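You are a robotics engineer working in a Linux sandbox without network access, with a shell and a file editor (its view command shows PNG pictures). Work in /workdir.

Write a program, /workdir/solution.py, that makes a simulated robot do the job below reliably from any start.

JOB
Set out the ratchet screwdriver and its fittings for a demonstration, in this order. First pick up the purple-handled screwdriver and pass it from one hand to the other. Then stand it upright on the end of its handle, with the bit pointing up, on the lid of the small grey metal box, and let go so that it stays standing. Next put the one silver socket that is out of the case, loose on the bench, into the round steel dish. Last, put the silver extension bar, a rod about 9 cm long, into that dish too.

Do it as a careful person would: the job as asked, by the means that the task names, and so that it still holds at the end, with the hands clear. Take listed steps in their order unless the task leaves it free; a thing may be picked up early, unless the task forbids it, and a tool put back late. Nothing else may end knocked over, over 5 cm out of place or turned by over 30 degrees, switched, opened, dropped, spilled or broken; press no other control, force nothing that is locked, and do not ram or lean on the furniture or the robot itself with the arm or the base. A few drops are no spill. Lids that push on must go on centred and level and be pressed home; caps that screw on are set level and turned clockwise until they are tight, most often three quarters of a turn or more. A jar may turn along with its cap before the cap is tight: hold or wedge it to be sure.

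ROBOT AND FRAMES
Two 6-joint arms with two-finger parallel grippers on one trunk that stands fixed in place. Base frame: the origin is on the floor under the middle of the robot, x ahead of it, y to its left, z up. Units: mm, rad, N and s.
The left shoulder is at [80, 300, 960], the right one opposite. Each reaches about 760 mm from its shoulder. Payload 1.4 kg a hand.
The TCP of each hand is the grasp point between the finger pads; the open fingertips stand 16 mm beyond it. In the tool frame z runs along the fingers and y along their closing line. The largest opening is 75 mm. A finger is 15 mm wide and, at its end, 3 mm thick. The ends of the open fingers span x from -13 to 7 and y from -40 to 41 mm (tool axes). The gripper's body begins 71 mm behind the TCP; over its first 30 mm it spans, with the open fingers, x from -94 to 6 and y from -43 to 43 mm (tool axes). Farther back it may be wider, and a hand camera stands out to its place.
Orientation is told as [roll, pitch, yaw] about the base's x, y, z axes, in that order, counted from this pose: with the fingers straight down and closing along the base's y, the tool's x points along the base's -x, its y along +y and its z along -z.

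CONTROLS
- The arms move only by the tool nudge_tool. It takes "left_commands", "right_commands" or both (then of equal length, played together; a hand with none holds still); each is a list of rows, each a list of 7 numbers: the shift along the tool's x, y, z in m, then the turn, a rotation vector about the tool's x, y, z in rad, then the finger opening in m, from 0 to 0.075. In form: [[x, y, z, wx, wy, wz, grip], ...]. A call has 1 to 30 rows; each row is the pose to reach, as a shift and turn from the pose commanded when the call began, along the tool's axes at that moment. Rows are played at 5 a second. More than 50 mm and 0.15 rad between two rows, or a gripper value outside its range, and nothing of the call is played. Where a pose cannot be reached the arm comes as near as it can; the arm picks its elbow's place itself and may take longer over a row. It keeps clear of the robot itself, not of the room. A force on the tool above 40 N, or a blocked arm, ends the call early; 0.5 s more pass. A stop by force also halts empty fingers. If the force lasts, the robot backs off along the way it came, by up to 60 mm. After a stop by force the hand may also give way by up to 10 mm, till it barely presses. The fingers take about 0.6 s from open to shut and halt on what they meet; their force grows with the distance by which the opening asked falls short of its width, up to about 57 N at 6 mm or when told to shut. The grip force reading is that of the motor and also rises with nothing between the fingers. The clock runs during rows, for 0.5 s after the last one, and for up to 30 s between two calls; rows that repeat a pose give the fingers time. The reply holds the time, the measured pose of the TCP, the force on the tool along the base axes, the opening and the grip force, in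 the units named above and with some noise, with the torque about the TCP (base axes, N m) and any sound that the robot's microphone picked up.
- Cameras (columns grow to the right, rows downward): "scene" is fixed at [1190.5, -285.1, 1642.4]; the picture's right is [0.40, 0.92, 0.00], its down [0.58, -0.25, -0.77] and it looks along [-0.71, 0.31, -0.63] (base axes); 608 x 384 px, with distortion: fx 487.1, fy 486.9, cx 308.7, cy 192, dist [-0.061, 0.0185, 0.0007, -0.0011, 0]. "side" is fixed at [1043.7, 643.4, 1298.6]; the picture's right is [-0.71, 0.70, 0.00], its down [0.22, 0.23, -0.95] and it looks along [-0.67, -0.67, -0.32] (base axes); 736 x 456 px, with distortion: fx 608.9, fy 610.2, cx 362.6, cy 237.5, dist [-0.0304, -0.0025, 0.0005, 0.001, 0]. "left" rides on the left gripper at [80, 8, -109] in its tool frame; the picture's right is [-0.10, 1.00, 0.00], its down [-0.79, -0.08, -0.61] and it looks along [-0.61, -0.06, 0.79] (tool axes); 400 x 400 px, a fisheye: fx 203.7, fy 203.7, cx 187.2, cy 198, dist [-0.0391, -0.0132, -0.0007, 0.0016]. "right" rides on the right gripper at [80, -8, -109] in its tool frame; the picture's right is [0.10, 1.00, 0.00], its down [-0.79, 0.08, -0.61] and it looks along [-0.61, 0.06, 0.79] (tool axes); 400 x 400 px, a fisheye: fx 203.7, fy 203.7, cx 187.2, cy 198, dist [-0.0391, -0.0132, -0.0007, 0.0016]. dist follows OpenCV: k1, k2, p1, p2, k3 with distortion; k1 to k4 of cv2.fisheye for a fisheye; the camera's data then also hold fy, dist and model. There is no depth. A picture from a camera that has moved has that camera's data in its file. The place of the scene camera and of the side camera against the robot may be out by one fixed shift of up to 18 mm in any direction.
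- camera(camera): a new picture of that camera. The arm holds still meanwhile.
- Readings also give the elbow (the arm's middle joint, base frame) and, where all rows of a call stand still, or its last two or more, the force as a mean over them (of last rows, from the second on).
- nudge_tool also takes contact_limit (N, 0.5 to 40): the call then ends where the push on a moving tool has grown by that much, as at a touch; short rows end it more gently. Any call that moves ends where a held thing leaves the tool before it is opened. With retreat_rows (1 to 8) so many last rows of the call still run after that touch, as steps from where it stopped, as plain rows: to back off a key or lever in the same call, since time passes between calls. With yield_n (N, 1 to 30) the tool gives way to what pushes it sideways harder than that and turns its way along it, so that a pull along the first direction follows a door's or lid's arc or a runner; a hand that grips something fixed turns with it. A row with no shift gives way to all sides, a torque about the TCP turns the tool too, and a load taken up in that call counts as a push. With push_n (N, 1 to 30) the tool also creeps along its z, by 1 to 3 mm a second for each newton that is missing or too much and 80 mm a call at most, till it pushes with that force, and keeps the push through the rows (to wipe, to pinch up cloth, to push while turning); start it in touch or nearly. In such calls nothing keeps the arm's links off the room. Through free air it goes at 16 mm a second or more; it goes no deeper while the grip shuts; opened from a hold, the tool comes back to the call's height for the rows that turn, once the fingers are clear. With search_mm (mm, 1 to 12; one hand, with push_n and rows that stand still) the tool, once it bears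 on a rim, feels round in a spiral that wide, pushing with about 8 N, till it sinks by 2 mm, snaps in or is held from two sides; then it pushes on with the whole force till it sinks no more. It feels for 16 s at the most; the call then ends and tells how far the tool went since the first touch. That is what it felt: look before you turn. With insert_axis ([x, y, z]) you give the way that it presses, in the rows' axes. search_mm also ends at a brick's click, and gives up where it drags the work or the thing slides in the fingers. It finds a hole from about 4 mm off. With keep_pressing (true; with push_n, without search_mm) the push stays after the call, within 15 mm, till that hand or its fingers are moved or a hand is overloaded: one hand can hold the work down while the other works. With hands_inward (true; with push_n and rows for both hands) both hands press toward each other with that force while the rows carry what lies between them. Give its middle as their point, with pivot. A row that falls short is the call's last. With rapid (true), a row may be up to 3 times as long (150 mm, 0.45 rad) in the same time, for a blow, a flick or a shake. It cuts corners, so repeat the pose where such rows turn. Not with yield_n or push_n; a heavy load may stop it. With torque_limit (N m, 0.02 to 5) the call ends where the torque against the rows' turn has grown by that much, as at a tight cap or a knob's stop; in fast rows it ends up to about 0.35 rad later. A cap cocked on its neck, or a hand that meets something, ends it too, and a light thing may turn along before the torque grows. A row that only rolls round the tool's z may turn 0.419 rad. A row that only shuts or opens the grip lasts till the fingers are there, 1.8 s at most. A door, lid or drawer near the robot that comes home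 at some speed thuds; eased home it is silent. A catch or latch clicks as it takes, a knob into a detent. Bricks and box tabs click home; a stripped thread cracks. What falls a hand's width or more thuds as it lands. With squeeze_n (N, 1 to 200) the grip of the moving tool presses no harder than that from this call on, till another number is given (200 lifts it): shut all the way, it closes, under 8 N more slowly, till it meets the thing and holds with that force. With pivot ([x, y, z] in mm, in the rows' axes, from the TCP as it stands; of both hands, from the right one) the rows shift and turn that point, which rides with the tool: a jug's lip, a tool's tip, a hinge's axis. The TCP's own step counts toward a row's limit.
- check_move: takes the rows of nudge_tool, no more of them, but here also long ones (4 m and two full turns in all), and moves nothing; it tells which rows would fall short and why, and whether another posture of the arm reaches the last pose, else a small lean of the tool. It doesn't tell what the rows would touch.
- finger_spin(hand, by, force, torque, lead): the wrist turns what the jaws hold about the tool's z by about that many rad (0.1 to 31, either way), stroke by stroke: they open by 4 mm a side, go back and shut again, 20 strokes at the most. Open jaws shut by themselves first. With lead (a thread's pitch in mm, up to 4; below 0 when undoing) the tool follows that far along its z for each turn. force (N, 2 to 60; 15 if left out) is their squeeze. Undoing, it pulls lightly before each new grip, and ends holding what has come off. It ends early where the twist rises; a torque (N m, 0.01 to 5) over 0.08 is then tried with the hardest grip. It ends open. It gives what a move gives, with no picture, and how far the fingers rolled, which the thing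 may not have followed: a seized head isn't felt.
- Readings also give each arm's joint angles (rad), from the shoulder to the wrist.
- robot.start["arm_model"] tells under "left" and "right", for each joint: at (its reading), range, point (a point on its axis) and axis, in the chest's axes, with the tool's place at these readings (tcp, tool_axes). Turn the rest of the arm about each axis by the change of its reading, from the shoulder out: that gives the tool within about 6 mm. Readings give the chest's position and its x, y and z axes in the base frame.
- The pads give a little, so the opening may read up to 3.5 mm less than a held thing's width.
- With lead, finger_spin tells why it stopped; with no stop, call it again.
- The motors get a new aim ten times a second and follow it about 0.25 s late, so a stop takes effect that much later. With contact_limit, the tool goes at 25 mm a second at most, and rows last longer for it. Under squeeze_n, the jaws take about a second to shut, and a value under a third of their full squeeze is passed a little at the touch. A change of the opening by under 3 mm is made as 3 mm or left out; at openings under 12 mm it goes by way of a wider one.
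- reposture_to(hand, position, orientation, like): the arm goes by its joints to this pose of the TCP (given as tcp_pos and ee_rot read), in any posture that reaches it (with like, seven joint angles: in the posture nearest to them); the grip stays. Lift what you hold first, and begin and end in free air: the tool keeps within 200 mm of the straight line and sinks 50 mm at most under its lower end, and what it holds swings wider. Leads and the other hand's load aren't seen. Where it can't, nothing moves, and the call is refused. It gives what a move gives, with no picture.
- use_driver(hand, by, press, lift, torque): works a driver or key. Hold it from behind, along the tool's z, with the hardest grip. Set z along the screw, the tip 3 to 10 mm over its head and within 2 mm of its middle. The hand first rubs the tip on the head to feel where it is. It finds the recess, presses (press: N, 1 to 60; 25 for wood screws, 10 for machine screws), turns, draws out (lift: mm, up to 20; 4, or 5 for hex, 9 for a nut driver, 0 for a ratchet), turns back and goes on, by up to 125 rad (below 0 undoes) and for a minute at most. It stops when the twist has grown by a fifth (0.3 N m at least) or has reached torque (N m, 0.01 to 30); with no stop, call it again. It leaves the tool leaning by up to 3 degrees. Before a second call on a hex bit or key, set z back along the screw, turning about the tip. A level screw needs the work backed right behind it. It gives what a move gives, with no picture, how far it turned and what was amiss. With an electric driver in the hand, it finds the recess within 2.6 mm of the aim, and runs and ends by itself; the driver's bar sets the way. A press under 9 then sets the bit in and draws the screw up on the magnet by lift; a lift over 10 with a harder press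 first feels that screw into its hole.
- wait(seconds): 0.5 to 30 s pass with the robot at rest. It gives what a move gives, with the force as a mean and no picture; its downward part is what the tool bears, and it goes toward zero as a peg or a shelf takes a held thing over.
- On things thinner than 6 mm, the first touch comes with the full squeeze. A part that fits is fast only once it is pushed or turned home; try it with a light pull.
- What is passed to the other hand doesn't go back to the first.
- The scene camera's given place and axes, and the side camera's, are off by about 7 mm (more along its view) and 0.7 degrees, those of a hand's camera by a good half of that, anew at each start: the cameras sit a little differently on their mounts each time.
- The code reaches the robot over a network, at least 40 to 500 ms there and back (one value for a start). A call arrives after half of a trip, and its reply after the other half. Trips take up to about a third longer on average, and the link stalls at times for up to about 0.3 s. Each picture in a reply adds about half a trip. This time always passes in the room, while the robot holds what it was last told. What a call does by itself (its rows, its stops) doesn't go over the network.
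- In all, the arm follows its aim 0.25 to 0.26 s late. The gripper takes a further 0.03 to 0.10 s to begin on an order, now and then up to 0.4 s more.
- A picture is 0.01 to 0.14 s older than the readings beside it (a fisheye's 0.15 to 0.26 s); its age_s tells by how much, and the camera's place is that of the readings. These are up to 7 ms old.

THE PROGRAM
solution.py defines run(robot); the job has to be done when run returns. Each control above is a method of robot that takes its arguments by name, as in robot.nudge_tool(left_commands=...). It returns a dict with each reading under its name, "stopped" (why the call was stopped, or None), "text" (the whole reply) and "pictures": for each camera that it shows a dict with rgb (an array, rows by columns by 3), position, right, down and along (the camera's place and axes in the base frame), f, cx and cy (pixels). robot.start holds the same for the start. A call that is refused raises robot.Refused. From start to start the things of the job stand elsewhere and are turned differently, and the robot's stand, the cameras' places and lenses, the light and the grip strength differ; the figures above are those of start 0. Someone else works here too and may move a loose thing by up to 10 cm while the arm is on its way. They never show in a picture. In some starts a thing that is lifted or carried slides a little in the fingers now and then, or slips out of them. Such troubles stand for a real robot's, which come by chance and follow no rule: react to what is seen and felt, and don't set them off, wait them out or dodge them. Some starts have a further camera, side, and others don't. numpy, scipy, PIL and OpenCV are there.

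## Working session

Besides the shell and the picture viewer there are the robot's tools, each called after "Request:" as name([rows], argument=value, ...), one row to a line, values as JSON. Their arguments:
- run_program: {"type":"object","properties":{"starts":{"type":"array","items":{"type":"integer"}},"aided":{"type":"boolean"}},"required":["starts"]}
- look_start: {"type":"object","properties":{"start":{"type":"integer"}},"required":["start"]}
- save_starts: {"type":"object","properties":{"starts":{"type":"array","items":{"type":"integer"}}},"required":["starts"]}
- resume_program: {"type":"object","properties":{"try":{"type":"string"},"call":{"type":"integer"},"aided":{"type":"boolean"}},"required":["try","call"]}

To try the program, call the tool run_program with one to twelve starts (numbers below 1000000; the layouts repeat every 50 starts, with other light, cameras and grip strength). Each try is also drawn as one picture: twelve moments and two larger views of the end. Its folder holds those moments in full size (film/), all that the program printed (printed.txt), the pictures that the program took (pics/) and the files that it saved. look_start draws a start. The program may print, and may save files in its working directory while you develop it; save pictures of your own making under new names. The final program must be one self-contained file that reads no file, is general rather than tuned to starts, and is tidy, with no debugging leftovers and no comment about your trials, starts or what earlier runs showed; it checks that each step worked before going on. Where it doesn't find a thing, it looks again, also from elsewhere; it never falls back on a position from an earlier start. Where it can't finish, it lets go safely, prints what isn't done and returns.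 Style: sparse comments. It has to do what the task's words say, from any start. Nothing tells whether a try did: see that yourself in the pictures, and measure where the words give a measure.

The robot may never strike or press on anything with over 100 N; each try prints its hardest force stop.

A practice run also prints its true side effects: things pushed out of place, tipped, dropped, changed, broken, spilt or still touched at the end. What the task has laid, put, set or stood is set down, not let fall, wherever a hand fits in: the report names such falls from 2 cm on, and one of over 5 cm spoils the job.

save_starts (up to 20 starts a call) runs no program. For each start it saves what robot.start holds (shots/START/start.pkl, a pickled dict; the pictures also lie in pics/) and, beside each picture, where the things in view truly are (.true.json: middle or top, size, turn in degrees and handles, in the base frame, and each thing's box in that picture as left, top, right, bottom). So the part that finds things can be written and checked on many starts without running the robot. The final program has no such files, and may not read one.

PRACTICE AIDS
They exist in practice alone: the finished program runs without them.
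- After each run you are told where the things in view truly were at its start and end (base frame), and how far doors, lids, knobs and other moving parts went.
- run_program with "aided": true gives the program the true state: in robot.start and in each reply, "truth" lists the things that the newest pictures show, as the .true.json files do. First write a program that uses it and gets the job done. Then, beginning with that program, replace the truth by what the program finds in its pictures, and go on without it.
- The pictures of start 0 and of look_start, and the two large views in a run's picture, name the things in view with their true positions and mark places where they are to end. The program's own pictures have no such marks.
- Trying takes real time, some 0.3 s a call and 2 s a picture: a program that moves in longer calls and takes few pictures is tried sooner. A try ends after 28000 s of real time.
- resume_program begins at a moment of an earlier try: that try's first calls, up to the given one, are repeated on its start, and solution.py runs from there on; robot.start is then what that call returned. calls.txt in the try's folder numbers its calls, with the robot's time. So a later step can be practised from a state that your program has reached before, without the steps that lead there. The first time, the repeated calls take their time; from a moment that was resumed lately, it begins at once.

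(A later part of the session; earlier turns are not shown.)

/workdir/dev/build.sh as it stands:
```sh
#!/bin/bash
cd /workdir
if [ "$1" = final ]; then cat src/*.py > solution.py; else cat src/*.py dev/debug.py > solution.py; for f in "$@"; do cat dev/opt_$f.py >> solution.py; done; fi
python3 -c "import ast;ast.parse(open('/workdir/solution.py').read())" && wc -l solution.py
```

Request:
run_program(starts=[169,170,200,201,202,203,204,205], aided=true)

```text
start 169: the program ran to its end; ended at 294 s after 166 calls; force stops 0; side effects: none; picture: runs/037_start169/film.png
truly, at the start (base frame, mm): ratchet screwdriver middle [452.0, -300.0, 916.0], turned -90.0 degrees; box cover plate middle [480.0, 200.0, 941.0], turned -90.0 degrees; thirteen millimetre socket middle [512.0, -94.0, 912.0], turned 49.0 degrees; steel parts dish middle [736.0, 181.0, 921.0], turned -28.0 degrees; extension bar middle [624.0, -19.0, 906.0], turned -90.0 degrees; die-cast box middle [480.0, 200.0, 920.0], turned -90.0 degrees; ratchet collar middle [513.0, -300.0, 917.0], turned to -0.0 degrees (shut -24.0, open 24.0); back cover screw middle [508.0, 152.0, 941.0], turned -90.0 degrees; magnetic bit holder middle [560.0, -300.0, 919.0], turned to -0.0 degrees (shut 0.0, open 360.0); cross-head bit middle [606.0, -300.0, 920.0], turned -90.0 degrees
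truly, at the end (base frame, mm): ratchet screwdriver middle [482.0, 199.0, 997.0], turned -6.0 degrees; box cover plate middle [480.0, 200.0, 941.0], turned -90.0 degrees; thirteen millimetre socket middle [733.0, 212.0, 926.0], turned 58.0 degrees; steel parts dish middle [736.0, 181.0, 921.0], turned -28.0 degrees; extension bar middle [732.0, 165.0, 920.0], turned -122.0 degrees; magnetic bit holder middle [482.0, 198.0, 1105.0], turned to 0.0 degrees (shut 0.0, open 360.0); ratchet collar middle [482.0, 198.0, 1057.0], turned to 0.0 degrees (shut -24.0, open 24.0); cross-head bit middle [482.0, 198.0, 1151.0], turned -6.0 degrees; die-cast box middle [480.0, 200.0, 920.0], turned -90.0 degrees
truly, parts that move: ratchet collar turns from -24 (shut) to 24 (open) degrees: -0 at the start, -0 to -0 on the way, 0 at the end; magnetic bit holder turns from 0 (shut) to 360 (open) degrees: -0 at the start, -0 to -0 on the way, 0 at the end; clear bit cover turns from 0 (shut) to 200 (open) degrees: 200 at the start, 200 to 200 on the way, 200 at the end; purple case lid turns from 0 (shut) to 191 (open) degrees: 190.6 at the start, 190.6 to 190.6 on the way, 190.6 at the end; shaft clip slides from 0 (shut) to 2 (open) mm: -0 at the start, -0 to -0 on the way, -0 at the end

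calls 167 t 291.7

start 170: the program ran to its end; ended at 340 s after 193 calls; force stops 0; side effects: none; picture: runs/037_start170/film.png
truly, at the start (base frame, mm): ratchet screwdriver middle [452.0, -400.0, 916.0], turned -90.0 degrees; box cover plate middle [480.0, 100.0, 941.0], turned -90.0 degrees; thirteen millimetre socket middle [475.0, -90.0, 912.0], turned 44.0 degrees; steel parts dish middle [674.0, 174.0, 921.0], turned -130.0 degrees; extension bar middle [624.0, -119.0, 906.0], turned -90.0 degrees; front cover screw middle [452.0, 148.0, 941.0], turned -90.0 degrees; ratchet collar middle [513.0, -400.0, 917.0], turned to -0.0 degrees (shut -24.0, open 24.0); die-cast box middle [480.0, 100.0, 920.0], turned -90.0 degrees; magnetic bit holder middle [560.0, -400.0, 919.0], turned to -0.0 degrees (shut 0.0, open 360.0); back cover screw middle [508.0, 52.0, 941.0], turned -90.0 degrees; cross-head bit middle [606.0, -400.0, 920.0], turned -90.0 degrees
truly, at the end (base frame, mm): ratchet screwdriver middle [481.0, 100.0, 997.0], turned -1.0 degrees; box cover plate middle [480.0, 100.0, 941.0], turned -90.0 degrees; thirteen millimetre socket middle [656.0, 138.0, 926.0], turned 53.0 degrees; steel parts dish middle [674.0, 174.0, 921.0], turned -130.0 degrees; extension bar middle [672.0, 188.0, 920.0], turned -106.0 degrees; magnetic bit holder middle [481.0, 100.0, 1105.0], turned to -0.0 degrees (shut 0.0, open 360.0); ratchet collar middle [481.0, 100.0, 1057.0], turned to 0.0 degrees (shut -24.0, open 24.0); cross-head bit middle [481.0, 100.0, 1151.0], turned -1.0 degrees; die-cast box middle [480.0, 100.0, 920.0], turned -90.0 degrees
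truly, parts that move: ratchet collar turns from -24 (shut) to 24 (open) degrees: -0 at the start, -0 to -0 on the way, 0 at the end; magnetic bit holder turns from 0 (shut) to 360 (open) degrees: -0 at the start, -0 to -0 on the way, -0 at the end; clear bit cover turns from 0 (shut) to 200 (open) degrees: 200 at the start, 200 to 200 on the way, 200 at the end; purple case lid turns from 0 (shut) to 191 (open) degrees: 190.6 at the start, 190.6 to 190.6 on the way, 190.6 at the end

calls 194 t 337.4

start 200: the program ran to its end; ended at 302 s after 175 calls; force stops 0; side effects: none; picture: runs/037_start200/film.png
truly, at the start (base frame, mm): ratchet screwdriver middle [452.0, -350.0, 916.0], turned -90.0 degrees; box cover plate middle [480.0, 150.0, 941.0], turned -90.0 degrees; thirteen millimetre socket middle [446.0, -9.0, 912.0], turned -175.0 degrees; steel parts dish middle [717.0, 225.0, 921.0], turned -60.0 degrees; extension bar middle [624.0, -69.0, 906.0], turned -90.0 degrees; front cover screw middle [452.0, 198.0, 941.0], turned -90.0 degrees; die-cast box middle [480.0, 150.0, 920.0], turned -90.0 degrees; ratchet collar middle [513.0, -350.0, 917.0], turned to -0.0 degrees (shut -24.0, open 24.0); back cover screw middle [508.0, 102.0, 941.0], turned -90.0 degrees; magnetic bit holder middle [560.0, -350.0, 919.0], turned to -0.0 degrees (shut 0.0, open 360.0); cross-head bit middle [606.0, -350.0, 920.0], turned -90.0 degrees
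truly, at the end (base frame, mm): ratchet screwdriver middle [482.0, 150.0, 997.0], turned 2.0 degrees; box cover plate middle [480.0, 150.0, 941.0], turned -90.0 degrees; thirteen millimetre socket middle [715.0, 185.0, 926.0], turned -150.0 degrees; steel parts dish middle [717.0, 225.0, 921.0], turned -60.0 degrees; extension bar middle [731.0, 226.0, 920.0], turned -100.0 degrees; magnetic bit holder middle [482.0, 150.0, 1105.0], turned to 0.0 degrees (shut 0.0, open 360.0); front cover screw middle [452.0, 198.0, 941.0], turned -90.0 degrees; ratchet collar middle [482.0, 150.0, 1057.0], turned to 0.1 degrees (shut -24.0, open 24.0); cross-head bit middle [482.0, 150.0, 1151.0], turned 2.0 degrees; die-cast box middle [480.0, 150.0, 920.0], turned -90.0 degrees; back cover screw middle [508.0, 102.0, 941.0], turned -90.0 degrees
truly, parts that move: ratchet collar turns from -24 (shut) to 24 (open) degrees: -0 at the start, -0 to 0.1 on the way, 0.1 at the end; magnetic bit holder turns from 0 (shut) to 360 (open) degrees: -0 at the start, -0 to -0 on the way, 0 at the end; clear bit cover turns from 0 (shut) to 200 (open) degrees: 200 at the start, 200 to 200 on the way, 200 at the end; purple case lid turns from 0 (shut) to 191 (open) degrees: 190.6 at the start, 190.6 to 190.6 on the way, 190.6 at the end
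Trouble: the socket is seen to lie elsewhere.
calls 176 t 299.6

start 201: the program ran to its end; ended at 392 s after 225 calls; force stops 0; side effects: none; picture: runs/037_start201/film.png
truly, at the start (base frame, mm): ratchet screwdriver middle [402.0, -300.0, 916.0], turned -90.0 degrees; box cover plate middle [430.0, 200.0, 941.0], turned -90.0 degrees; thirteen millimetre socket middle [466.0, 23.0, 912.0], turned 0.0 degrees; steel parts dish middle [584.0, 273.0, 921.0], turned -171.0 degrees; extension bar middle [574.0, -19.0, 906.0], turned -90.0 degrees; die-cast box middle [430.0, 200.0, 920.0], turned -90.0 degrees; ratchet collar middle [463.0, -300.0, 917.0], turned to -0.0 degrees (shut -24.0, open 24.0); magnetic bit holder middle [510.0, -300.0, 919.0], turned to -0.0 degrees (shut 0.0, open 360.0); cross-head bit middle [556.0, -300.0, 920.0], turned -90.0 degrees
truly, at the end (base frame, mm): ratchet screwdriver middle [429.0, 200.0, 997.0], turned 158.0 degrees; box cover plate middle [430.0, 200.0, 941.0], turned -90.0 degrees; thirteen millimetre socket middle [593.0, 316.0, 926.0], turned 26.0 degrees; steel parts dish middle [584.0, 273.0, 921.0], turned -171.0 degrees; extension bar middle [598.0, 262.0, 920.0], turned 64.0 degrees; magnetic bit holder middle [429.0, 200.0, 1105.0], turned to 0.0 degrees (shut 0.0, open 360.0); ratchet collar middle [429.0, 200.0, 1057.0], turned to 0.0 degrees (shut -24.0, open 24.0); die-cast box middle [430.0, 200.0, 920.0], turned -90.0 degrees
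truly, parts that move: ratchet collar turns from -24 (shut) to 24 (open) degrees: -0 at the start, -0 to 0.2 on the way, 0 at the end; magnetic bit holder turns from 0 (shut) to 360 (open) degrees: -0 at the start, -0 to -0 on the way, 0 at the end; clear bit cover turns from 0 (shut) to 200 (open) degrees: 200 at the start, 200 to 200 on the way, 200 at the end; purple case lid turns from 0 (shut) to 191 (open) degrees: 190.6 at the start, 190.6 to 190.6 on the way, 190.6 at the end
Trouble: the driver has left the right hand.
Trouble: the bar has left the left hand.
Trouble: the bar is seen to lie elsewhere.
calls 226 t 389.9

start 202: the program ran to its end; ended at 269 s after 159 calls; force stops 0; side effects: none; picture: runs/037_start202/film.png
truly, at the start (base frame, mm): ratchet screwdriver middle [452.0, -300.0, 916.0], turned -90.0 degrees; box cover plate middle [480.0, 200.0, 941.0], turned -90.0 degrees; thirteen millimetre socket middle [515.0, 107.0, 912.0], turned 148.0 degrees; steel parts dish middle [726.0, 194.0, 921.0], turned 71.0 degrees; extension bar middle [624.0, -19.0, 906.0], turned -90.0 degrees; die-cast box middle [480.0, 200.0, 920.0], turned -90.0 degrees; ratchet collar middle [513.0, -300.0, 917.0], turned to -0.0 degrees (shut -24.0, open 24.0); magnetic bit holder middle [560.0, -300.0, 919.0], turned to -0.0 degrees (shut 0.0, open 360.0); back cover screw middle [508.0, 152.0, 941.0], turned -90.0 degrees; cross-head bit middle [606.0, -300.0, 920.0], turned -90.0 degrees
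truly, at the end (base frame, mm): ratchet screwdriver middle [483.0, 200.0, 997.0], turned -6.0 degrees; box cover plate middle [480.0, 200.0, 941.0], turned -90.0 degrees; thirteen millimetre socket middle [727.0, 225.0, 926.0], turned 76.0 degrees; steel parts dish middle [726.0, 194.0, 921.0], turned 71.0 degrees; extension bar middle [725.0, 183.0, 920.0], turned -121.0 degrees; magnetic bit holder middle [483.0, 200.0, 1105.0], turned to -0.0 degrees (shut 0.0, open 360.0); ratchet collar middle [483.0, 200.0, 1057.0], turned to 0.0 degrees (shut -24.0, open 24.0); cross-head bit middle [483.0, 200.0, 1151.0], turned -6.0 degrees; die-cast box middle [480.0, 200.0, 920.0], turned -90.0 degrees
truly, parts that move: ratchet collar turns from -24 (shut) to 24 (open) degrees: -0 at the start, -0 to -0 on the way, 0 at the end; magnetic bit holder turns from 0 (shut) to 360 (open) degrees: -0 at the start, -0 to -0 on the way, -0 at the end; clear bit cover turns from 0 (shut) to 200 (open) degrees: 200 at the start, 200 to 200 on the way, 200 at the end; purple case lid turns from 0 (shut) to 191 (open) degrees: 190.6 at the start, 190.6 to 190.6 on the way, 190.6 at the end

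calls 160 t 266.9

start 203: the program ran to its end; ended at 323 s after 187 calls; force stops 0; side effects: none; picture: runs/037_start203/film.png
truly, at the start (base frame, mm): ratchet screwdriver middle [452.0, -400.0, 916.0], turned -90.0 degrees; box cover plate middle [480.0, 100.0, 941.0], turned -90.0 degrees; thirteen millimetre socket middle [403.0, -86.0, 912.0], turned -156.0 degrees; steel parts dish middle [790.0, 57.0, 921.0], turned 133.0 degrees; extension bar middle [624.0, -119.0, 906.0], turned -90.0 degrees; front cover screw middle [452.0, 148.0, 941.0], turned -90.0 degrees; die-cast box middle [480.0, 100.0, 920.0], turned -90.0 degrees; ratchet collar middle [513.0, -400.0, 917.0], turned to -0.0 degrees (shut -24.0, open 24.0); magnetic bit holder middle [560.0, -400.0, 919.0], turned to -0.0 degrees (shut 0.0, open 360.0); back cover screw middle [508.0, 52.0, 941.0], turned -90.0 degrees; cross-head bit middle [606.0, -400.0, 920.0], turned -90.0 degrees
truly, at the end (base frame, mm): ratchet screwdriver middle [478.0, 98.0, 997.0], turned 172.0 degrees; box cover plate middle [480.0, 100.0, 941.0], turned -90.0 degrees; thirteen millimetre socket middle [768.0, 83.0, 926.0], turned -157.0 degrees; steel parts dish middle [790.0, 57.0, 921.0], turned 133.0 degrees; extension bar middle [776.0, 72.0, 920.0], turned 124.0 degrees; magnetic bit holder middle [478.0, 98.0, 1105.0], turned to -0.0 degrees (shut 0.0, open 360.0); ratchet collar middle [478.0, 98.0, 1057.0], turned to -0.0 degrees (shut -24.0, open 24.0); cross-head bit middle [478.0, 98.0, 1151.0], turned 172.0 degrees; die-cast box middle [480.0, 100.0, 920.0], turned -90.0 degrees
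truly, parts that move: ratchet collar turns from -24 (shut) to 24 (open) degrees: -0 at the start, -0 to 0.2 on the way, -0 at the end; magnetic bit holder turns from 0 (shut) to 360 (open) degrees: -0 at the start, -0 to -0 on the way, -0 at the end; clear bit cover turns from 0 (shut) to 200 (open) degrees: 200 at the start, 200 to 200 on the way, 200 at the end; purple case lid turns from 0 (shut) to 191 (open) degrees: 190.6 at the start, 190.6 to 190.6 on the way, 190.6 at the end
Trouble: the driver has left the right hand.
calls 188 t 320.4

start 204: the program ran to its end; ended at 394 s after 206 calls; force stops 0; side effects: none; picture: runs/037_start204/film.png
truly, at the start (base frame, mm): ratchet screwdriver middle [452.0, -300.0, 916.0], turned -90.0 degrees; box cover plate middle [480.0, 200.0, 941.0], turned -90.0 degrees; thirteen millimetre socket middle [475.0, -76.0, 912.0], turned 133.0 degrees; steel parts dish middle [768.0, 136.0, 921.0], turned -175.0 degrees; extension bar middle [624.0, -19.0, 906.0], turned -90.0 degrees; front cover screw middle [452.0, 248.0, 941.0], turned -90.0 degrees; die-cast box middle [480.0, 200.0, 920.0], turned -90.0 degrees; ratchet collar middle [513.0, -300.0, 917.0], turned to -0.0 degrees (shut -24.0, open 24.0); back cover screw middle [508.0, 152.0, 941.0], turned -90.0 degrees; magnetic bit holder middle [560.0, -300.0, 919.0], turned to -0.0 degrees (shut 0.0, open 360.0); cross-head bit middle [606.0, -300.0, 920.0], turned -90.0 degrees
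truly, at the end (base frame, mm): ratchet screwdriver middle [470.0, 174.0, 997.0], turned -15.0 degrees; box cover plate middle [480.0, 200.0, 941.0], turned -90.0 degrees; thirteen millimetre socket middle [749.0, 170.0, 926.0], turned 142.0 degrees; steel parts dish middle [767.0, 136.0, 921.0], turned -177.0 degrees; extension bar middle [771.0, 129.0, 920.0], turned -100.0 degrees; magnetic bit holder middle [470.0, 174.0, 1105.0], turned to -0.0 degrees (shut 0.0, open 360.0); front cover screw middle [452.0, 248.0, 941.0], turned -90.0 degrees; ratchet collar middle [470.0, 174.0, 1057.0], turned to -0.0 degrees (shut -24.0, open 24.0); cross-head bit middle [470.0, 174.0, 1151.0], turned -15.0 degrees; die-cast box middle [480.0, 200.0, 920.0], turned -90.0 degrees; back cover screw middle [508.0, 152.0, 941.0], turned -90.0 degrees
truly, parts that move: ratchet collar turns from -24 (shut) to 24 (open) degrees: -0 at the start, -0 to -0 on the way, -0 at the end; magnetic bit holder turns from 0 (shut) to 360 (open) degrees: -0 at the start, -0 to -0 on the way, -0 at the end; clear bit cover turns from 0 (shut) to 200 (open) degrees: 200 at the start, 200 to 200 on the way, 200 at the end; purple case lid turns from 0 (shut) to 191 (open) degrees: 190.6 at the start, 190.6 to 190.6 on the way, 190.6 at the end
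Trouble: the bar is seen to lie elsewhere.
calls 207 t 390.7

start 205: the program ran to its end; ended at 309 s after 168 calls; force stops 0; side effects: none; picture: runs/037_start205/film.png
truly, at the start (base frame, mm): ratchet screwdriver middle [452.0, -300.0, 916.0], turned -90.0 degrees; box cover plate middle [480.0, 200.0, 941.0], turned -90.0 degrees; thirteen millimetre socket middle [532.0, -43.0, 912.0], turned -90.0 degrees; steel parts dish middle [732.0, 224.0, 921.0], turned -93.0 degrees; extension bar middle [624.0, -19.0, 906.0], turned -90.0 degrees; front cover screw middle [452.0, 248.0, 941.0], turned -90.0 degrees; die-cast box middle [480.0, 200.0, 920.0], turned -90.0 degrees; ratchet collar middle [513.0, -300.0, 917.0], turned to -0.0 degrees (shut -24.0, open 24.0); back cover screw middle [508.0, 152.0, 941.0], turned -90.0 degrees; magnetic bit holder middle [560.0, -300.0, 919.0], turned to -0.0 degrees (shut 0.0, open 360.0); cross-head bit middle [606.0, -300.0, 920.0], turned -90.0 degrees
truly, at the end (base frame, mm): ratchet screwdriver middle [481.0, 199.0, 997.0], turned -14.0 degrees; box cover plate middle [480.0, 200.0, 941.0], turned -90.0 degrees; thirteen millimetre socket middle [741.0, 260.0, 926.0], turned -55.0 degrees; steel parts dish middle [732.0, 224.0, 921.0], turned -93.0 degrees; extension bar middle [729.0, 231.0, 920.0], turned -105.0 degrees; magnetic bit holder middle [481.0, 199.0, 1105.0], turned to -0.0 degrees (shut 0.0, open 360.0); ratchet collar middle [481.0, 199.0, 1057.0], turned to -0.0 degrees (shut -24.0, open 24.0); cross-head bit middle [481.0, 199.0, 1151.0], turned -14.0 degrees; front cover screw middle [452.0, 248.0, 941.0], turned -90.0 degrees; die-cast box middle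 [480.0, 200.0, 920.0], turned -90.0 degrees; back cover screw middle [508.0, 152.0, 941.0], turned -90.0 degrees
truly, parts that move: ratchet collar turns from -24 (shut) to 24 (open) degrees: -0 at the start, -0 to -0 on the way, -0 at the end; magnetic bit holder turns from 0 (shut) to 360 (open) degrees: -0 at the start, -0 to -0 on the way, -0 at the end; clear bit cover turns from 0 (shut) to 200 (open) degrees: 200 at the start, 200 to 200 on the way, 200 at the end; purple case lid turns from 0 (shut) to 191 (open) degrees: 190.6 at the start, 190.6 to 190.6 on the way, 190.6 at the end

calls 169 t 305.4
```

```bash
cd /workdir; for d in runs/037*; do echo "$(basename $d) $(grep -E '\. unload|clasp left.*tilt|\] catch' $d/trace.txt | sed -E 's/ +/ /g; s/\. clasp left [0-9]+ -> [0-9.]+ tilt//' | tr '\n' ' ' | cut -c1-200)"; done; dev/build.sh noside
```

```text
037_start169  . unload [-1.3 0. ] [0. 0.] moved [ 1.7 -1.2 4.7] w 32.7   [0. 0.]   [ 0.2 -0.3]   [ 0.2 -0.3] 
037_start170  . unload [-1. 0.3] [-0.3 -0.2] moved [ 1.7 -0.8 7.1] w 33.3   [-0.3 -0.2]   [0. 0.]   [0. 0.] 
037_start200  . unload [-0.7 -0.4] [0. 0.] moved [ 2.1 -0.3 6.8] w 33.2   [0. 0.]   [0. 0.]   [0. 0.] 
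037_start201  . unload [0.2 0.8] [0.5 0.6] moved [ 0.9 -0.1 5.3] w 31.8   [-0.1 1. ]   [0. 0.]   [0. 0.] 
037_start202  . unload [-0.8 -0. ] [-0.3 -0.2] moved [ 0.8 -0.4 4.2] w 32.6   [-0.3 -0.2]   [0.1 0.5]   [0. 0.] 
037_start203  . unload [-0.2 0.3] [-0.1 0.8] moved [ 1.7 -1.3 9.3] w 33.1   [-0.1 0.8]   [ 0.4 -0.6]   [0. 0.] 
037_start204  . unload [-1. 0.1] [-2.9 -0.1] moved [ 0.4 -0.5 0.2] w 32.5  . unload [-0.8 -0.2] [0. 0.] moved [0.5 0.2 1.4] w 32.6   [-0.3 -0.2]   [0. 0.]   [0. 0.] 
037_start205  . unload [-0.8 -0.2] [0. 0.] moved [ 0.1 -0.4 2.1] w 32.7   [-0.3 -0.2]   [ 0.2 -0.3]   [0. 0.] 
1826 solution.py
```

Request:
run_program(starts=[206,207,208,209,210,211,212,213], aided=true)

```text
start 206: the program ran to its end; ended at 341 s after 171 calls; force stops 0; side effects: none; picture: runs/038_start206/film.png
truly, at the start (base frame, mm): ratchet screwdriver middle [452.0, -400.0, 916.0], turned -90.0 degrees; box cover plate middle [480.0, 100.0, 941.0], turned -90.0 degrees; thirteen millimetre socket middle [455.0, -51.0, 912.0], turned 137.0 degrees; steel parts dish middle [768.0, 105.0, 921.0], turned -83.0 degrees; extension bar middle [624.0, -119.0, 906.0], turned -90.0 degrees; front cover screw middle [452.0, 148.0, 941.0], turned -90.0 degrees; ratchet collar middle [513.0, -400.0, 917.0], turned to -0.0 degrees (shut -24.0, open 24.0); die-cast box middle [480.0, 100.0, 920.0], turned -90.0 degrees; magnetic bit holder middle [560.0, -400.0, 919.0], turned to -0.0 degrees (shut 0.0, open 360.0); back cover screw middle [508.0, 52.0, 941.0], turned -90.0 degrees; cross-head bit middle [606.0, -400.0, 920.0], turned -90.0 degrees
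truly, at the end (base frame, mm): ratchet screwdriver middle [482.0, 98.0, 997.0], turned -2.0 degrees; box cover plate middle [480.0, 100.0, 941.0], turned -90.0 degrees; thirteen millimetre socket middle [756.0, 145.0, 926.0], turned 149.0 degrees; steel parts dish middle [768.0, 105.0, 921.0], turned -83.0 degrees; extension bar middle [759.0, 97.0, 920.0], turned -116.0 degrees; front cover screw middle [452.0, 148.0, 941.0], turned -90.0 degrees; magnetic bit holder middle [482.0, 98.0, 1105.0], turned to 0.0 degrees (shut 0.0, open 360.0); ratchet collar middle [482.0, 98.0, 1057.0], turned to 0.0 degrees (shut -24.0, open 24.0); cross-head bit middle [482.0, 98.0, 1151.0], turned -2.0 degrees; die-cast box middle [480.0, 100.0, 920.0], turned -90.0 degrees
truly, parts that move: ratchet collar turns from -24 (shut) to 24 (open) degrees: -0 at the start, -0 to -0 on the way, 0 at the end; magnetic bit holder turns from 0 (shut) to 360 (open) degrees: -0 at the start, -0 to -0 on the way, 0 at the end; clear bit cover turns from 0 (shut) to 200 (open) degrees: 200 at the start, 200 to 200 on the way, 200 at the end; purple case lid turns from 0 (shut) to 191 (open) degrees: 190.6 at the start, 190.6 to 190.6 on the way, 190.6 at the end

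calls 172 t 338.5

start 207: the program ran to its end; ended at 1138 s after 534 calls; force stops 0; side effects: none; picture: runs/038_start207/film.png
truly, at the start (base frame, mm): ratchet screwdriver middle [452.0, -300.0, 916.0], turned -90.0 degrees; box cover plate middle [480.0, 200.0, 941.0], turned -90.0 degrees; thirteen millimetre socket middle [548.0, 124.0, 912.0], turned -107.0 degrees; steel parts dish middle [672.0, 282.0, 921.0], turned -122.0 degrees; extension bar middle [624.0, -19.0, 906.0], turned -90.0 degrees; die-cast box middle [480.0, 200.0, 920.0], turned -90.0 degrees; ratchet collar middle [513.0, -300.0, 917.0], turned to -0.0 degrees (shut -24.0, open 24.0); magnetic bit holder middle [560.0, -300.0, 919.0], turned to -0.0 degrees (shut 0.0, open 360.0); back cover screw middle [508.0, 152.0, 941.0], turned -90.0 degrees; cross-head bit middle [606.0, -300.0, 920.0], turned -90.0 degrees
truly, at the end (base frame, mm): ratchet screwdriver middle [482.0, 198.0, 997.0], turned -12.0 degrees; box cover plate middle [480.0, 200.0, 941.0], turned -90.0 degrees; thirteen millimetre socket middle [690.0, 235.0, 926.0], turned -133.0 degrees; steel parts dish middle [672.0, 282.0, 921.0], turned -122.0 degrees; extension bar middle [624.0, -19.0, 906.0], turned -90.0 degrees; magnetic bit holder middle [482.0, 198.0, 1105.0], turned to 0.0 degrees (shut 0.0, open 360.0); ratchet collar middle [482.0, 198.0, 1057.0], turned to 0.0 degrees (shut -24.0, open 24.0); cross-head bit middle [482.0, 198.0, 1151.0], turned -12.0 degrees; die-cast box middle [480.0, 200.0, 920.0], turned -90.0 degrees
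truly, parts that move: ratchet collar turns from -24 (shut) to 24 (open) degrees: -0 at the start, -0 to -0 on the way, 0 at the end; magnetic bit holder turns from 0 (shut) to 360 (open) degrees: -0 at the start, -0 to -0 on the way, 0 at the end; clear bit cover turns from 0 (shut) to 200 (open) degrees: 200 at the start, 200 to 200 on the way, 200 at the end; purple case lid turns from 0 (shut) to 191 (open) degrees: 190.6 at the start, 190.6 to 190.6 on the way, 190.6 at the end
Trouble: the socket has left the left hand.
Trouble: the socket is not seen where it was.
Trouble: the socket is not seen where it was.
Trouble: the socket is not seen where it was.
Trouble: the socket is not to be found.
Trouble: the left hand has missed the socket.
Trouble: the left hand has missed the socket.
Trouble: the left hand has missed the socket.
Trouble: the left hand has missed the socket.
Trouble: the socket is not to be found.
Trouble: the left hand has missed the socket.
Trouble: the left hand has missed the socket.
Not done: putting the socket in the dish; putting the extension bar in the dish; leaving the screwdriver standing with the hands clear.
calls 535 t 1137.5

start 208: the program ran to its end; ended at 426 s after 235 calls; force stops 0; side effects: none; picture: runs/038_start208/film.png
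truly, at the start (base frame, mm): ratchet screwdriver middle [452.0, -400.0, 916.0], turned -90.0 degrees; box cover plate middle [480.0, 100.0, 941.0], turned -90.0 degrees; thirteen millimetre socket middle [549.0, 25.0, 912.0], turned 140.0 degrees; steel parts dish middle [707.0, 78.0, 921.0], turned -92.0 degrees; extension bar middle [624.0, -119.0, 906.0], turned -90.0 degrees; front cover screw middle [452.0, 148.0, 941.0], turned -90.0 degrees; ratchet collar middle [513.0, -400.0, 917.0], turned to -0.0 degrees (shut -24.0, open 24.0); die-cast box middle [480.0, 100.0, 920.0], turned -90.0 degrees; magnetic bit holder middle [560.0, -400.0, 919.0], turned to -0.0 degrees (shut 0.0, open 360.0); back cover screw middle [508.0, 52.0, 941.0], turned -90.0 degrees; cross-head bit middle [606.0, -400.0, 920.0], turned -90.0 degrees
truly, at the end (base frame, mm): ratchet screwdriver middle [480.0, 99.0, 997.0], turned -2.0 degrees; box cover plate middle [480.0, 100.0, 941.0], turned -90.0 degrees; thirteen millimetre socket middle [718.0, 114.0, 926.0], turned 80.0 degrees; steel parts dish middle [707.0, 78.0, 921.0], turned -92.0 degrees; extension bar middle [705.0, 62.0, 920.0], turned 64.0 degrees; front cover screw middle [452.0, 148.0, 941.0], turned -90.0 degrees; magnetic bit holder middle [480.0, 99.0, 1105.0], turned to 0.0 degrees (shut 0.0, open 360.0); ratchet collar middle [480.0, 99.0, 1057.0], turned to -0.0 degrees (shut -24.0, open 24.0); cross-head bit middle [480.0, 99.0, 1151.0], turned -2.0 degrees; die-cast box middle [480.0, 100.0, 920.0], turned -90.0 degrees; back cover screw middle [508.0, 52.0, 941.0], turned -90.0 degrees
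truly, parts that move: ratchet collar turns from -24 (shut) to 24 (open) degrees: -0 at the start, -0 to -0 on the way, -0 at the end; magnetic bit holder turns from 0 (shut) to 360 (open) degrees: -0 at the start, -0 to -0 on the way, 0 at the end; clear bit cover turns from 0 (shut) to 200 (open) degrees: 200 at the start, 200 to 200 on the way, 200 at the end; purple case lid turns from 0 (shut) to 191 (open) degrees: 190.6 at the start, 190.6 to 190.6 on the way, 190.6 at the end
Trouble: the socket is seen to lie elsewhere.
calls 236 t 425.2

start 209: the program ran to its end; ended at 334 s after 180 calls; force stops 0; side effects: none; picture: runs/038_start209/film.png
truly, at the start (base frame, mm): ratchet screwdriver middle [452.0, -400.0, 916.0], turned -90.0 degrees; box cover plate middle [480.0, 100.0, 941.0], turned -90.0 degrees; thirteen millimetre socket middle [378.0, -76.0, 912.0], turned -41.0 degrees; steel parts dish middle [625.0, 143.0, 921.0], turned 93.0 degrees; extension bar middle [624.0, -119.0, 906.0], turned -90.0 degrees; front cover screw middle [452.0, 148.0, 941.0], turned -90.0 degrees; ratchet collar middle [513.0, -400.0, 917.0], turned to -0.0 degrees (shut -24.0, open 24.0); die-cast box middle [480.0, 100.0, 920.0], turned -90.0 degrees; magnetic bit holder middle [560.0, -400.0, 919.0], turned to -0.0 degrees (shut 0.0, open 360.0); back cover screw middle [508.0, 52.0, 941.0], turned -90.0 degrees; cross-head bit middle [606.0, -400.0, 920.0], turned -90.0 degrees
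truly, at the end (base frame, mm): ratchet screwdriver middle [481.0, 99.0, 997.0], turned -2.0 degrees; box cover plate middle [480.0, 100.0, 941.0], turned -90.0 degrees; thirteen millimetre socket middle [635.0, 183.0, 926.0], turned 6.0 degrees; steel parts dish middle [625.0, 143.0, 921.0], turned 93.0 degrees; extension bar middle [630.0, 150.0, 920.0], turned -107.0 degrees; front cover screw middle [452.0, 148.0, 941.0], turned -90.0 degrees; magnetic bit holder middle [481.0, 99.0, 1105.0], turned to 0.0 degrees (shut 0.0, open 360.0); ratchet collar middle [481.0, 99.0, 1057.0], turned to 0.0 degrees (shut -24.0, open 24.0); cross-head bit middle [481.0, 99.0, 1151.0], turned -2.0 degrees; die-cast box middle [480.0, 100.0, 920.0], turned -90.0 degrees; back cover screw middle [508.0, 52.0, 941.0], turned -90.0 degrees
truly, parts that move: ratchet collar turns from -24 (shut) to 24 (open) degrees: -0 at the start, -0 to -0 on the way, 0 at the end; magnetic bit holder turns from 0 (shut) to 360 (open) degrees: -0 at the start, -0 to -0 on the way, 0 at the end; clear bit cover turns from 0 (shut) to 200 (open) degrees: 200 at the start, 200 to 200 on the way, 200 at the end; purple case lid turns from 0 (shut) to 191 (open) degrees: 190.6 at the start, 190.6 to 190.6 on the way, 190.6 at the end
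Trouble: the bar is seen to lie elsewhere.
Trouble: the bar has left the right hand.
calls 181 t 332.5

start 210: the program ran to its end; ended at 306 s after 151 calls; force stops 0; side effects: none; picture: runs/038_start210/film.png
truly, at the start (base frame, mm): ratchet screwdriver middle [452.0, -250.0, 916.0], turned -90.0 degrees; box cover plate middle [480.0, 250.0, 941.0], turned -90.0 degrees; thirteen millimetre socket middle [446.0, 54.0, 912.0], turned -19.0 degrees; steel parts dish middle [673.0, 283.0, 921.0], turned 126.0 degrees; extension bar middle [624.0, 31.0, 906.0], turned -90.0 degrees; die-cast box middle [480.0, 250.0, 920.0], turned -90.0 degrees; ratchet collar middle [513.0, -250.0, 917.0], turned to -0.0 degrees (shut -24.0, open 24.0); back cover screw middle [508.0, 202.0, 941.0], turned -90.0 degrees; magnetic bit holder middle [560.0, -250.0, 919.0], turned to -0.0 degrees (shut 0.0, open 360.0); cross-head bit middle [606.0, -250.0, 920.0], turned -90.0 degrees
truly, at the end (base frame, mm): ratchet screwdriver middle [480.0, 249.0, 997.0], turned 0.0 degrees; box cover plate middle [480.0, 250.0, 941.0], turned -90.0 degrees; thirteen millimetre socket middle [691.0, 322.0, 926.0], turned 6.0 degrees; steel parts dish middle [673.0, 283.0, 921.0], turned 126.0 degrees; extension bar middle [668.0, 295.0, 920.0], turned -110.0 degrees; magnetic bit holder middle [480.0, 248.0, 1105.0], turned to -0.0 degrees (shut 0.0, open 360.0); ratchet collar middle [480.0, 248.0, 1057.0], turned to 0.0 degrees (shut -24.0, open 24.0); cross-head bit middle [480.0, 248.0, 1151.0], turned 0.0 degrees; die-cast box middle [480.0, 250.0, 920.0], turned -90.0 degrees
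truly, parts that move: ratchet collar turns from -24 (shut) to 24 (open) degrees: -0 at the start, -0 to -0 on the way, 0 at the end; magnetic bit holder turns from 0 (shut) to 360 (open) degrees: -0 at the start, -0 to -0 on the way, -0 at the end; clear bit cover turns from 0 (shut) to 200 (open) degrees: 200 at the start, 200 to 200 on the way, 200 at the end; purple case lid turns from 0 (shut) to 191 (open) degrees: 190.6 at the start, 190.6 to 190.6 on the way, 190.6 at the end

calls 152 t 303.6

start 211: the program ran to its end; ended at 381 s after 193 calls; force stops 0; side effects: none; picture: runs/038_start211/film.png
truly, at the start (base frame, mm): ratchet screwdriver middle [452.0, -350.0, 916.0], turned -90.0 degrees; box cover plate middle [480.0, 150.0, 941.0], turned -90.0 degrees; thirteen millimetre socket middle [436.0, -73.0, 912.0], turned 46.0 degrees; steel parts dish middle [761.0, 108.0, 921.0], turned 27.0 degrees; extension bar middle [624.0, -69.0, 906.0], turned -90.0 degrees; front cover screw middle [452.0, 198.0, 941.0], turned -90.0 degrees; die-cast box middle [480.0, 150.0, 920.0], turned -90.0 degrees; ratchet collar middle [513.0, -350.0, 917.0], turned to -0.0 degrees (shut -24.0, open 24.0); back cover screw middle [508.0, 102.0, 941.0], turned -90.0 degrees; magnetic bit holder middle [560.0, -350.0, 919.0], turned to -0.0 degrees (shut 0.0, open 360.0); cross-head bit middle [606.0, -350.0, 920.0], turned -90.0 degrees
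truly, at the end (base frame, mm): ratchet screwdriver middle [482.0, 148.0, 997.0], turned -3.0 degrees; box cover plate middle [480.0, 150.0, 941.0], turned -90.0 degrees; thirteen millimetre socket middle [744.0, 147.0, 926.0], turned 55.0 degrees; steel parts dish middle [761.0, 108.0, 921.0], turned 27.0 degrees; extension bar middle [755.0, 114.0, 920.0], turned -66.0 degrees; magnetic bit holder middle [482.0, 148.0, 1105.0], turned to -0.0 degrees (shut 0.0, open 360.0); front cover screw middle [452.0, 198.0, 941.0], turned -90.0 degrees; ratchet collar middle [482.0, 148.0, 1057.0], turned to -0.0 degrees (shut -24.0, open 24.0); cross-head bit middle [482.0, 148.0, 1151.0], turned -3.0 degrees; die-cast box middle [480.0, 150.0, 920.0], turned -90.0 degrees; back cover screw middle [508.0, 102.0, 941.0], turned -90.0 degrees
truly, parts that move: ratchet collar turns from -24 (shut) to 24 (open) degrees: -0 at the start, -0 to -0 on the way, -0 at the end; magnetic bit holder turns from 0 (shut) to 360 (open) degrees: -0 at the start, -0 to -0 on the way, -0 at the end; clear bit cover turns from 0 (shut) to 200 (open) degrees: 200 at the start, 200 to 200 on the way, 200 at the end; purple case lid turns from 0 (shut) to 191 (open) degrees: 190.6 at the start, 190.6 to 190.6 on the way, 190.6 at the end
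Trouble: the bar has left the left hand.
calls 194 t 378.6

start 212: the program ran to its end; ended at 307 s after 163 calls; force stops 0; side effects: thirteen millimetre socket was let fall 3 cm into its place; picture: runs/038_start212/film.png
truly, at the start (base frame, mm): ratchet screwdriver middle [452.0, -250.0, 916.0], turned -90.0 degrees; box cover plate middle [480.0, 250.0, 941.0], turned -90.0 degrees; thirteen millimetre socket middle [446.0, -52.0, 912.0], turned 119.0 degrees; steel parts dish middle [802.0, 221.0, 921.0], turned 22.0 degrees; extension bar middle [624.0, 31.0, 906.0], turned -90.0 degrees; die-cast box middle [480.0, 250.0, 920.0], turned -90.0 degrees; ratchet collar middle [513.0, -250.0, 917.0], turned to -0.0 degrees (shut -24.0, open 24.0); back cover screw middle [508.0, 202.0, 941.0], turned -90.0 degrees; magnetic bit holder middle [560.0, -250.0, 919.0], turned to -0.0 degrees (shut 0.0, open 360.0); cross-head bit middle [606.0, -250.0, 920.0], turned -90.0 degrees
truly, at the end (base frame, mm): ratchet screwdriver middle [473.0, 224.0, 997.0], turned -6.0 degrees; box cover plate middle [480.0, 250.0, 941.0], turned -90.0 degrees; thirteen millimetre socket middle [785.0, 227.0, 923.0], turned -123.0 degrees; steel parts dish middle [802.0, 221.0, 921.0], turned 23.0 degrees; extension bar middle [794.0, 228.0, 934.0], turned -58.0 degrees; magnetic bit holder middle [473.0, 224.0, 1105.0], turned to -0.0 degrees (shut 0.0, open 360.0); ratchet collar middle [473.0, 224.0, 1057.0], turned to -0.0 degrees (shut -24.0, open 24.0); cross-head bit middle [473.0, 224.0, 1151.0], turned -6.0 degrees; die-cast box middle [480.0, 250.0, 920.0], turned -90.0 degrees; back cover screw middle [508.0, 202.0, 941.0],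 turned -90.0 degrees
truly, parts that move: ratchet collar turns from -24 (shut) to 24 (open) degrees: -0 at the start, -0 to -0 on the way, -0 at the end; magnetic bit holder turns from 0 (shut) to 360 (open) degrees: -0 at the start, -0 to -0 on the way, -0 at the end; clear bit cover turns from 0 (shut) to 200 (open) degrees: 200 at the start, 200 to 200 on the way, 200 at the end; purple case lid turns from 0 (shut) to 191 (open) degrees: 190.6 at the start, 190.6 to 190.6 on the way, 190.6 at the end
Trouble: the socket is seen to lie elsewhere.
calls 164 t 305.8

start 213: the program ran to its end; ended at 317 s after 146 calls; force stops 0; side effects: none; picture: runs/038_start213/film.png
truly, at the start (base frame, mm): ratchet screwdriver middle [452.0, -400.0, 916.0], turned -90.0 degrees; box cover plate middle [480.0, 100.0, 941.0], turned -90.0 degrees; thirteen millimetre socket middle [501.0, -161.0, 912.0], turned 84.0 degrees; steel parts dish middle [733.0, 40.0, 921.0], turned 111.0 degrees; extension bar middle [624.0, -119.0, 906.0], turned -90.0 degrees; front cover screw middle [452.0, 148.0, 941.0], turned -90.0 degrees; die-cast box middle [480.0, 100.0, 920.0], turned -90.0 degrees; ratchet collar middle [513.0, -400.0, 917.0], turned to -0.0 degrees (shut -24.0, open 24.0); magnetic bit holder middle [560.0, -400.0, 919.0], turned to -0.0 degrees (shut 0.0, open 360.0); back cover screw middle [508.0, 52.0, 941.0], turned -90.0 degrees; cross-head bit middle [606.0, -400.0, 920.0], turned -90.0 degrees
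truly, at the end (base frame, mm): ratchet screwdriver middle [482.0, 99.0, 997.0], turned -1.0 degrees; box cover plate middle [480.0, 100.0, 941.0], turned -90.0 degrees; thirteen millimetre socket middle [726.0, 76.0, 926.0], turned 91.0 degrees; steel parts dish middle [733.0, 40.0, 921.0], turned 111.0 degrees; extension bar middle [752.0, 24.0, 920.0], turned 167.0 degrees; front cover screw middle [452.0, 148.0, 941.0], turned -90.0 degrees; magnetic bit holder middle [482.0, 99.0, 1105.0], turned to -0.0 degrees (shut 0.0, open 360.0); ratchet collar middle [482.0, 99.0, 1057.0], turned to 0.0 degrees (shut -24.0, open 24.0); cross-head bit middle [482.0, 99.0, 1151.0], turned -1.0 degrees; die-cast box middle [480.0, 100.0, 920.0], turned -90.0 degrees; back cover screw middle [508.0, 52.0, 941.0], turned -90.0 degrees
truly, parts that move: ratchet collar turns from -24 (shut) to 24 (open) degrees: -0 at the start, -0 to -0 on the way, 0 at the end; magnetic bit holder turns from 0 (shut) to 360 (open) degrees: -0 at the start, -0 to -0 on the way, -0 at the end; clear bit cover turns from 0 (shut) to 200 (open) degrees: 200 at the start, 200 to 200 on the way, 200 at the end; purple case lid turns from 0 (shut) to 191 (open) degrees: 190.6 at the start, 190.6 to 190.6 on the way, 190.6 at the end

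calls 147 t 313.7
```

```bash
cd /workdir; grep -n -m1 -B12 -A40 'has left the left' runs/038_start207/trace.txt | sed -E 's/ lag \[[^]]*\]//; s/\| (box|dish|driver) [0-9.]+ \[[^]]*\]//g' | cut -c1-150; sed -n '/def detail/,/^$/p;/def brink/,/^$/p' src/30_view.py; python - <<'E'
from PIL import Image
a=[Image.open(f'/workdir/runs/038_start{s}/film.png') for s in (207,212)];print(a[0].size)
import glob;print(sorted(glob.glob('/workdir/runs/038_start212/film/*'))[-3:])
E
```

```text
127-  . lower left x1 to [542. 120. 933.] err [-0.6  1.2  0.4] [ 0.2 -0.2  0.1] w 40.0 F [ 1. -2. -1.]
128-  o 111 left    tilt[ 0.2 -0.2] true[0. 0.] z943.5 | bar 0.00 [ 1.4  3.1 -0.4] | socket 0.68 [ 0.6  3.5 -0.1] 0.1s
129-  . lower left x3 to [544. 122. 923.] err [-1.2  0.4  0.5] [0.1 0.1 0.1] w 40.0 F [-3.  1. -1.]
130-  [114 t228] seize left socket dish
131-   . clasp left 0 -> 16.7
132-  . slide left x1 to [531. 109. 983.] err [ 3.1  5.  -0.5] [-0.1  0.2  0.1] w 16.7 F [-4.  3. -2.]
133-  o 117 left    tilt[ 0.2 -0.1] true[0. 0.] z943.5 | bar 0.67 [ 1.5  3.1 -0.4] | socket 0.74 [0.2 2.6 0.5] 0.2s
134- [117 t232] deliver left socket
135-  [117 t232] recall dish
136-   o 118 scene   0.1s
137-  * plan_release [ 0.51  0.8   0.   10.27 37.87  0.  ] 1.4
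138-   TEXT stopped in row 18 (left hand): the held thing left the tool; the commanded pose is now the measured one ['stopped in row 18 (left hand): t
139:Trouble: the socket has left the left hand.
140-[119 t243] regroup
141- [119 t243] clear
142-  . clasp left 40 -> 40.0
143-  . slide left x1 to [ 617.  225. 1126.] err [2.5 0.8 3.9] [-0.2 -1.1 -0.2] w 40.0 F [ 6. -1.  2.]
144-  . travel left x2 to [ 330.  330. 1090.] err [-3.7 -1.   2.6] [ 0.  -0.8  0.8] w 40.0 F [1. 0. 3.]
145-[125 t259] stow socket
146- [125 t259] stowed socket
147-  [125 t259] dish_pictures
148-   o 126 scene   0.1s
149-  * novelty 0.057
150-  o 127 scene   | socket 0.00 0.2s
151-  o 128 left   | socket 0.00 0.2s
152-  o 129 right   | socket 0.00 0.2s
153- [129 t259] find socket
154-  o 130 scene   | socket 0.00 0.1s
155-  o 131 left   | socket 0.75 [-370.   242.4  -17.5] 0.6s
156-  o 132 right   | socket 0.00 [-370.   242.5  -17.5] 0.3s
157-  o 133 scene   | socket 0.00 [-370.   242.5  -17.5] 0.2s
158- * plan_stow 1.1 left True
159- [133 t259] pick left socket dish
160-  . clasp left 40 -> 40.0
161-  * plan_grasp [0.   0.   0.75 0.78] 0.9
162-  . travel left x1 to [320. 455. 978.] err [ 1.9 -2.   2.2] [-0.9 -0.1 -0.5] w 40.0 F [0. 0. 2.]
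163-  o 136 left    tilt[ 0.2 -0.1] true[0. 0.] z943.5 | bar 0.00 [ 1.6  3.2 -0.4] | socket 0.00 [-370.   242.5  -17.5] 0.4s
164-Trouble: the socket is not seen where it was.
165-[136 t275] regroup
166- [136 t275] clear
167-  . clasp left 40 -> 40.0
168-  . slide left x1 to [ 323.  438. 1035.] err [-1.4  0.9 -3.7] [0.1 0.2 0.3] w 40.0 F [-2.  1. -2.]
169-  . travel left x1 to [ 330.  330. 1090.] err [-3.   2.2 -3.9] [0.6 1.8 0.9] w 40.0 F [ 0. -0. -0.]
170-[139 t286] stow socket
171- [139 t286] stowed socket
172-  [139 t286] dish_pictures
173-   o 140 scene   0.1s
174-  * novelty 0.057
175-  o 141 scene   | socket 0.00 0.1s
176-  o 142 left   | socket 0.00 0.2s
177-  o 143 right   | socket 0.00 0.2s
178- [143 t286] find socket
179-  o 144 scene   | socket 0.00 0.2s
    def brink(self):
        """Where the bench's near edge runs."""
        x, y = np.meshgrid(np.arange(AREA[0, 0], 390, 3.0), np.arange(*AREA[:, 1], 8.0), indexing='ij')
        metal, purple, dark, seen = self.hues(x, y, BENCH)
        plain = (seen * (metal + purple < 0.3) * (dark < 0.6)).sum(1)
        return x[(seen.sum(1) > 10) & (plain < 0.4 * seen.sum(1)), 0].max(initial=AREA[0, 0])

    def detail(self, dish):
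        """The fine pattern of light and dark seen through the dish's opening."""
        x, y = np.mgrid[-66:67:2, -66:67:2]
        dark = sample(self.colours, self.project(np.dstack([x, y, 0 * x + DISH_RIM - BENCH]) + dish[:3, 3]))[..., DARK]
        return (cv2.GaussianBlur(dark, (0, 0), 0.8) - cv2.GaussianBlur(dark, (0, 0), 3)) * (np.hypot(x, y) < 66)

(1280, 1000)
['/workdir/runs/038_start212/film/09_247s.png', '/workdir/runs/038_start212/film/10_285s.png', '/workdir/runs/038_start212/film/11_307s.png']
```

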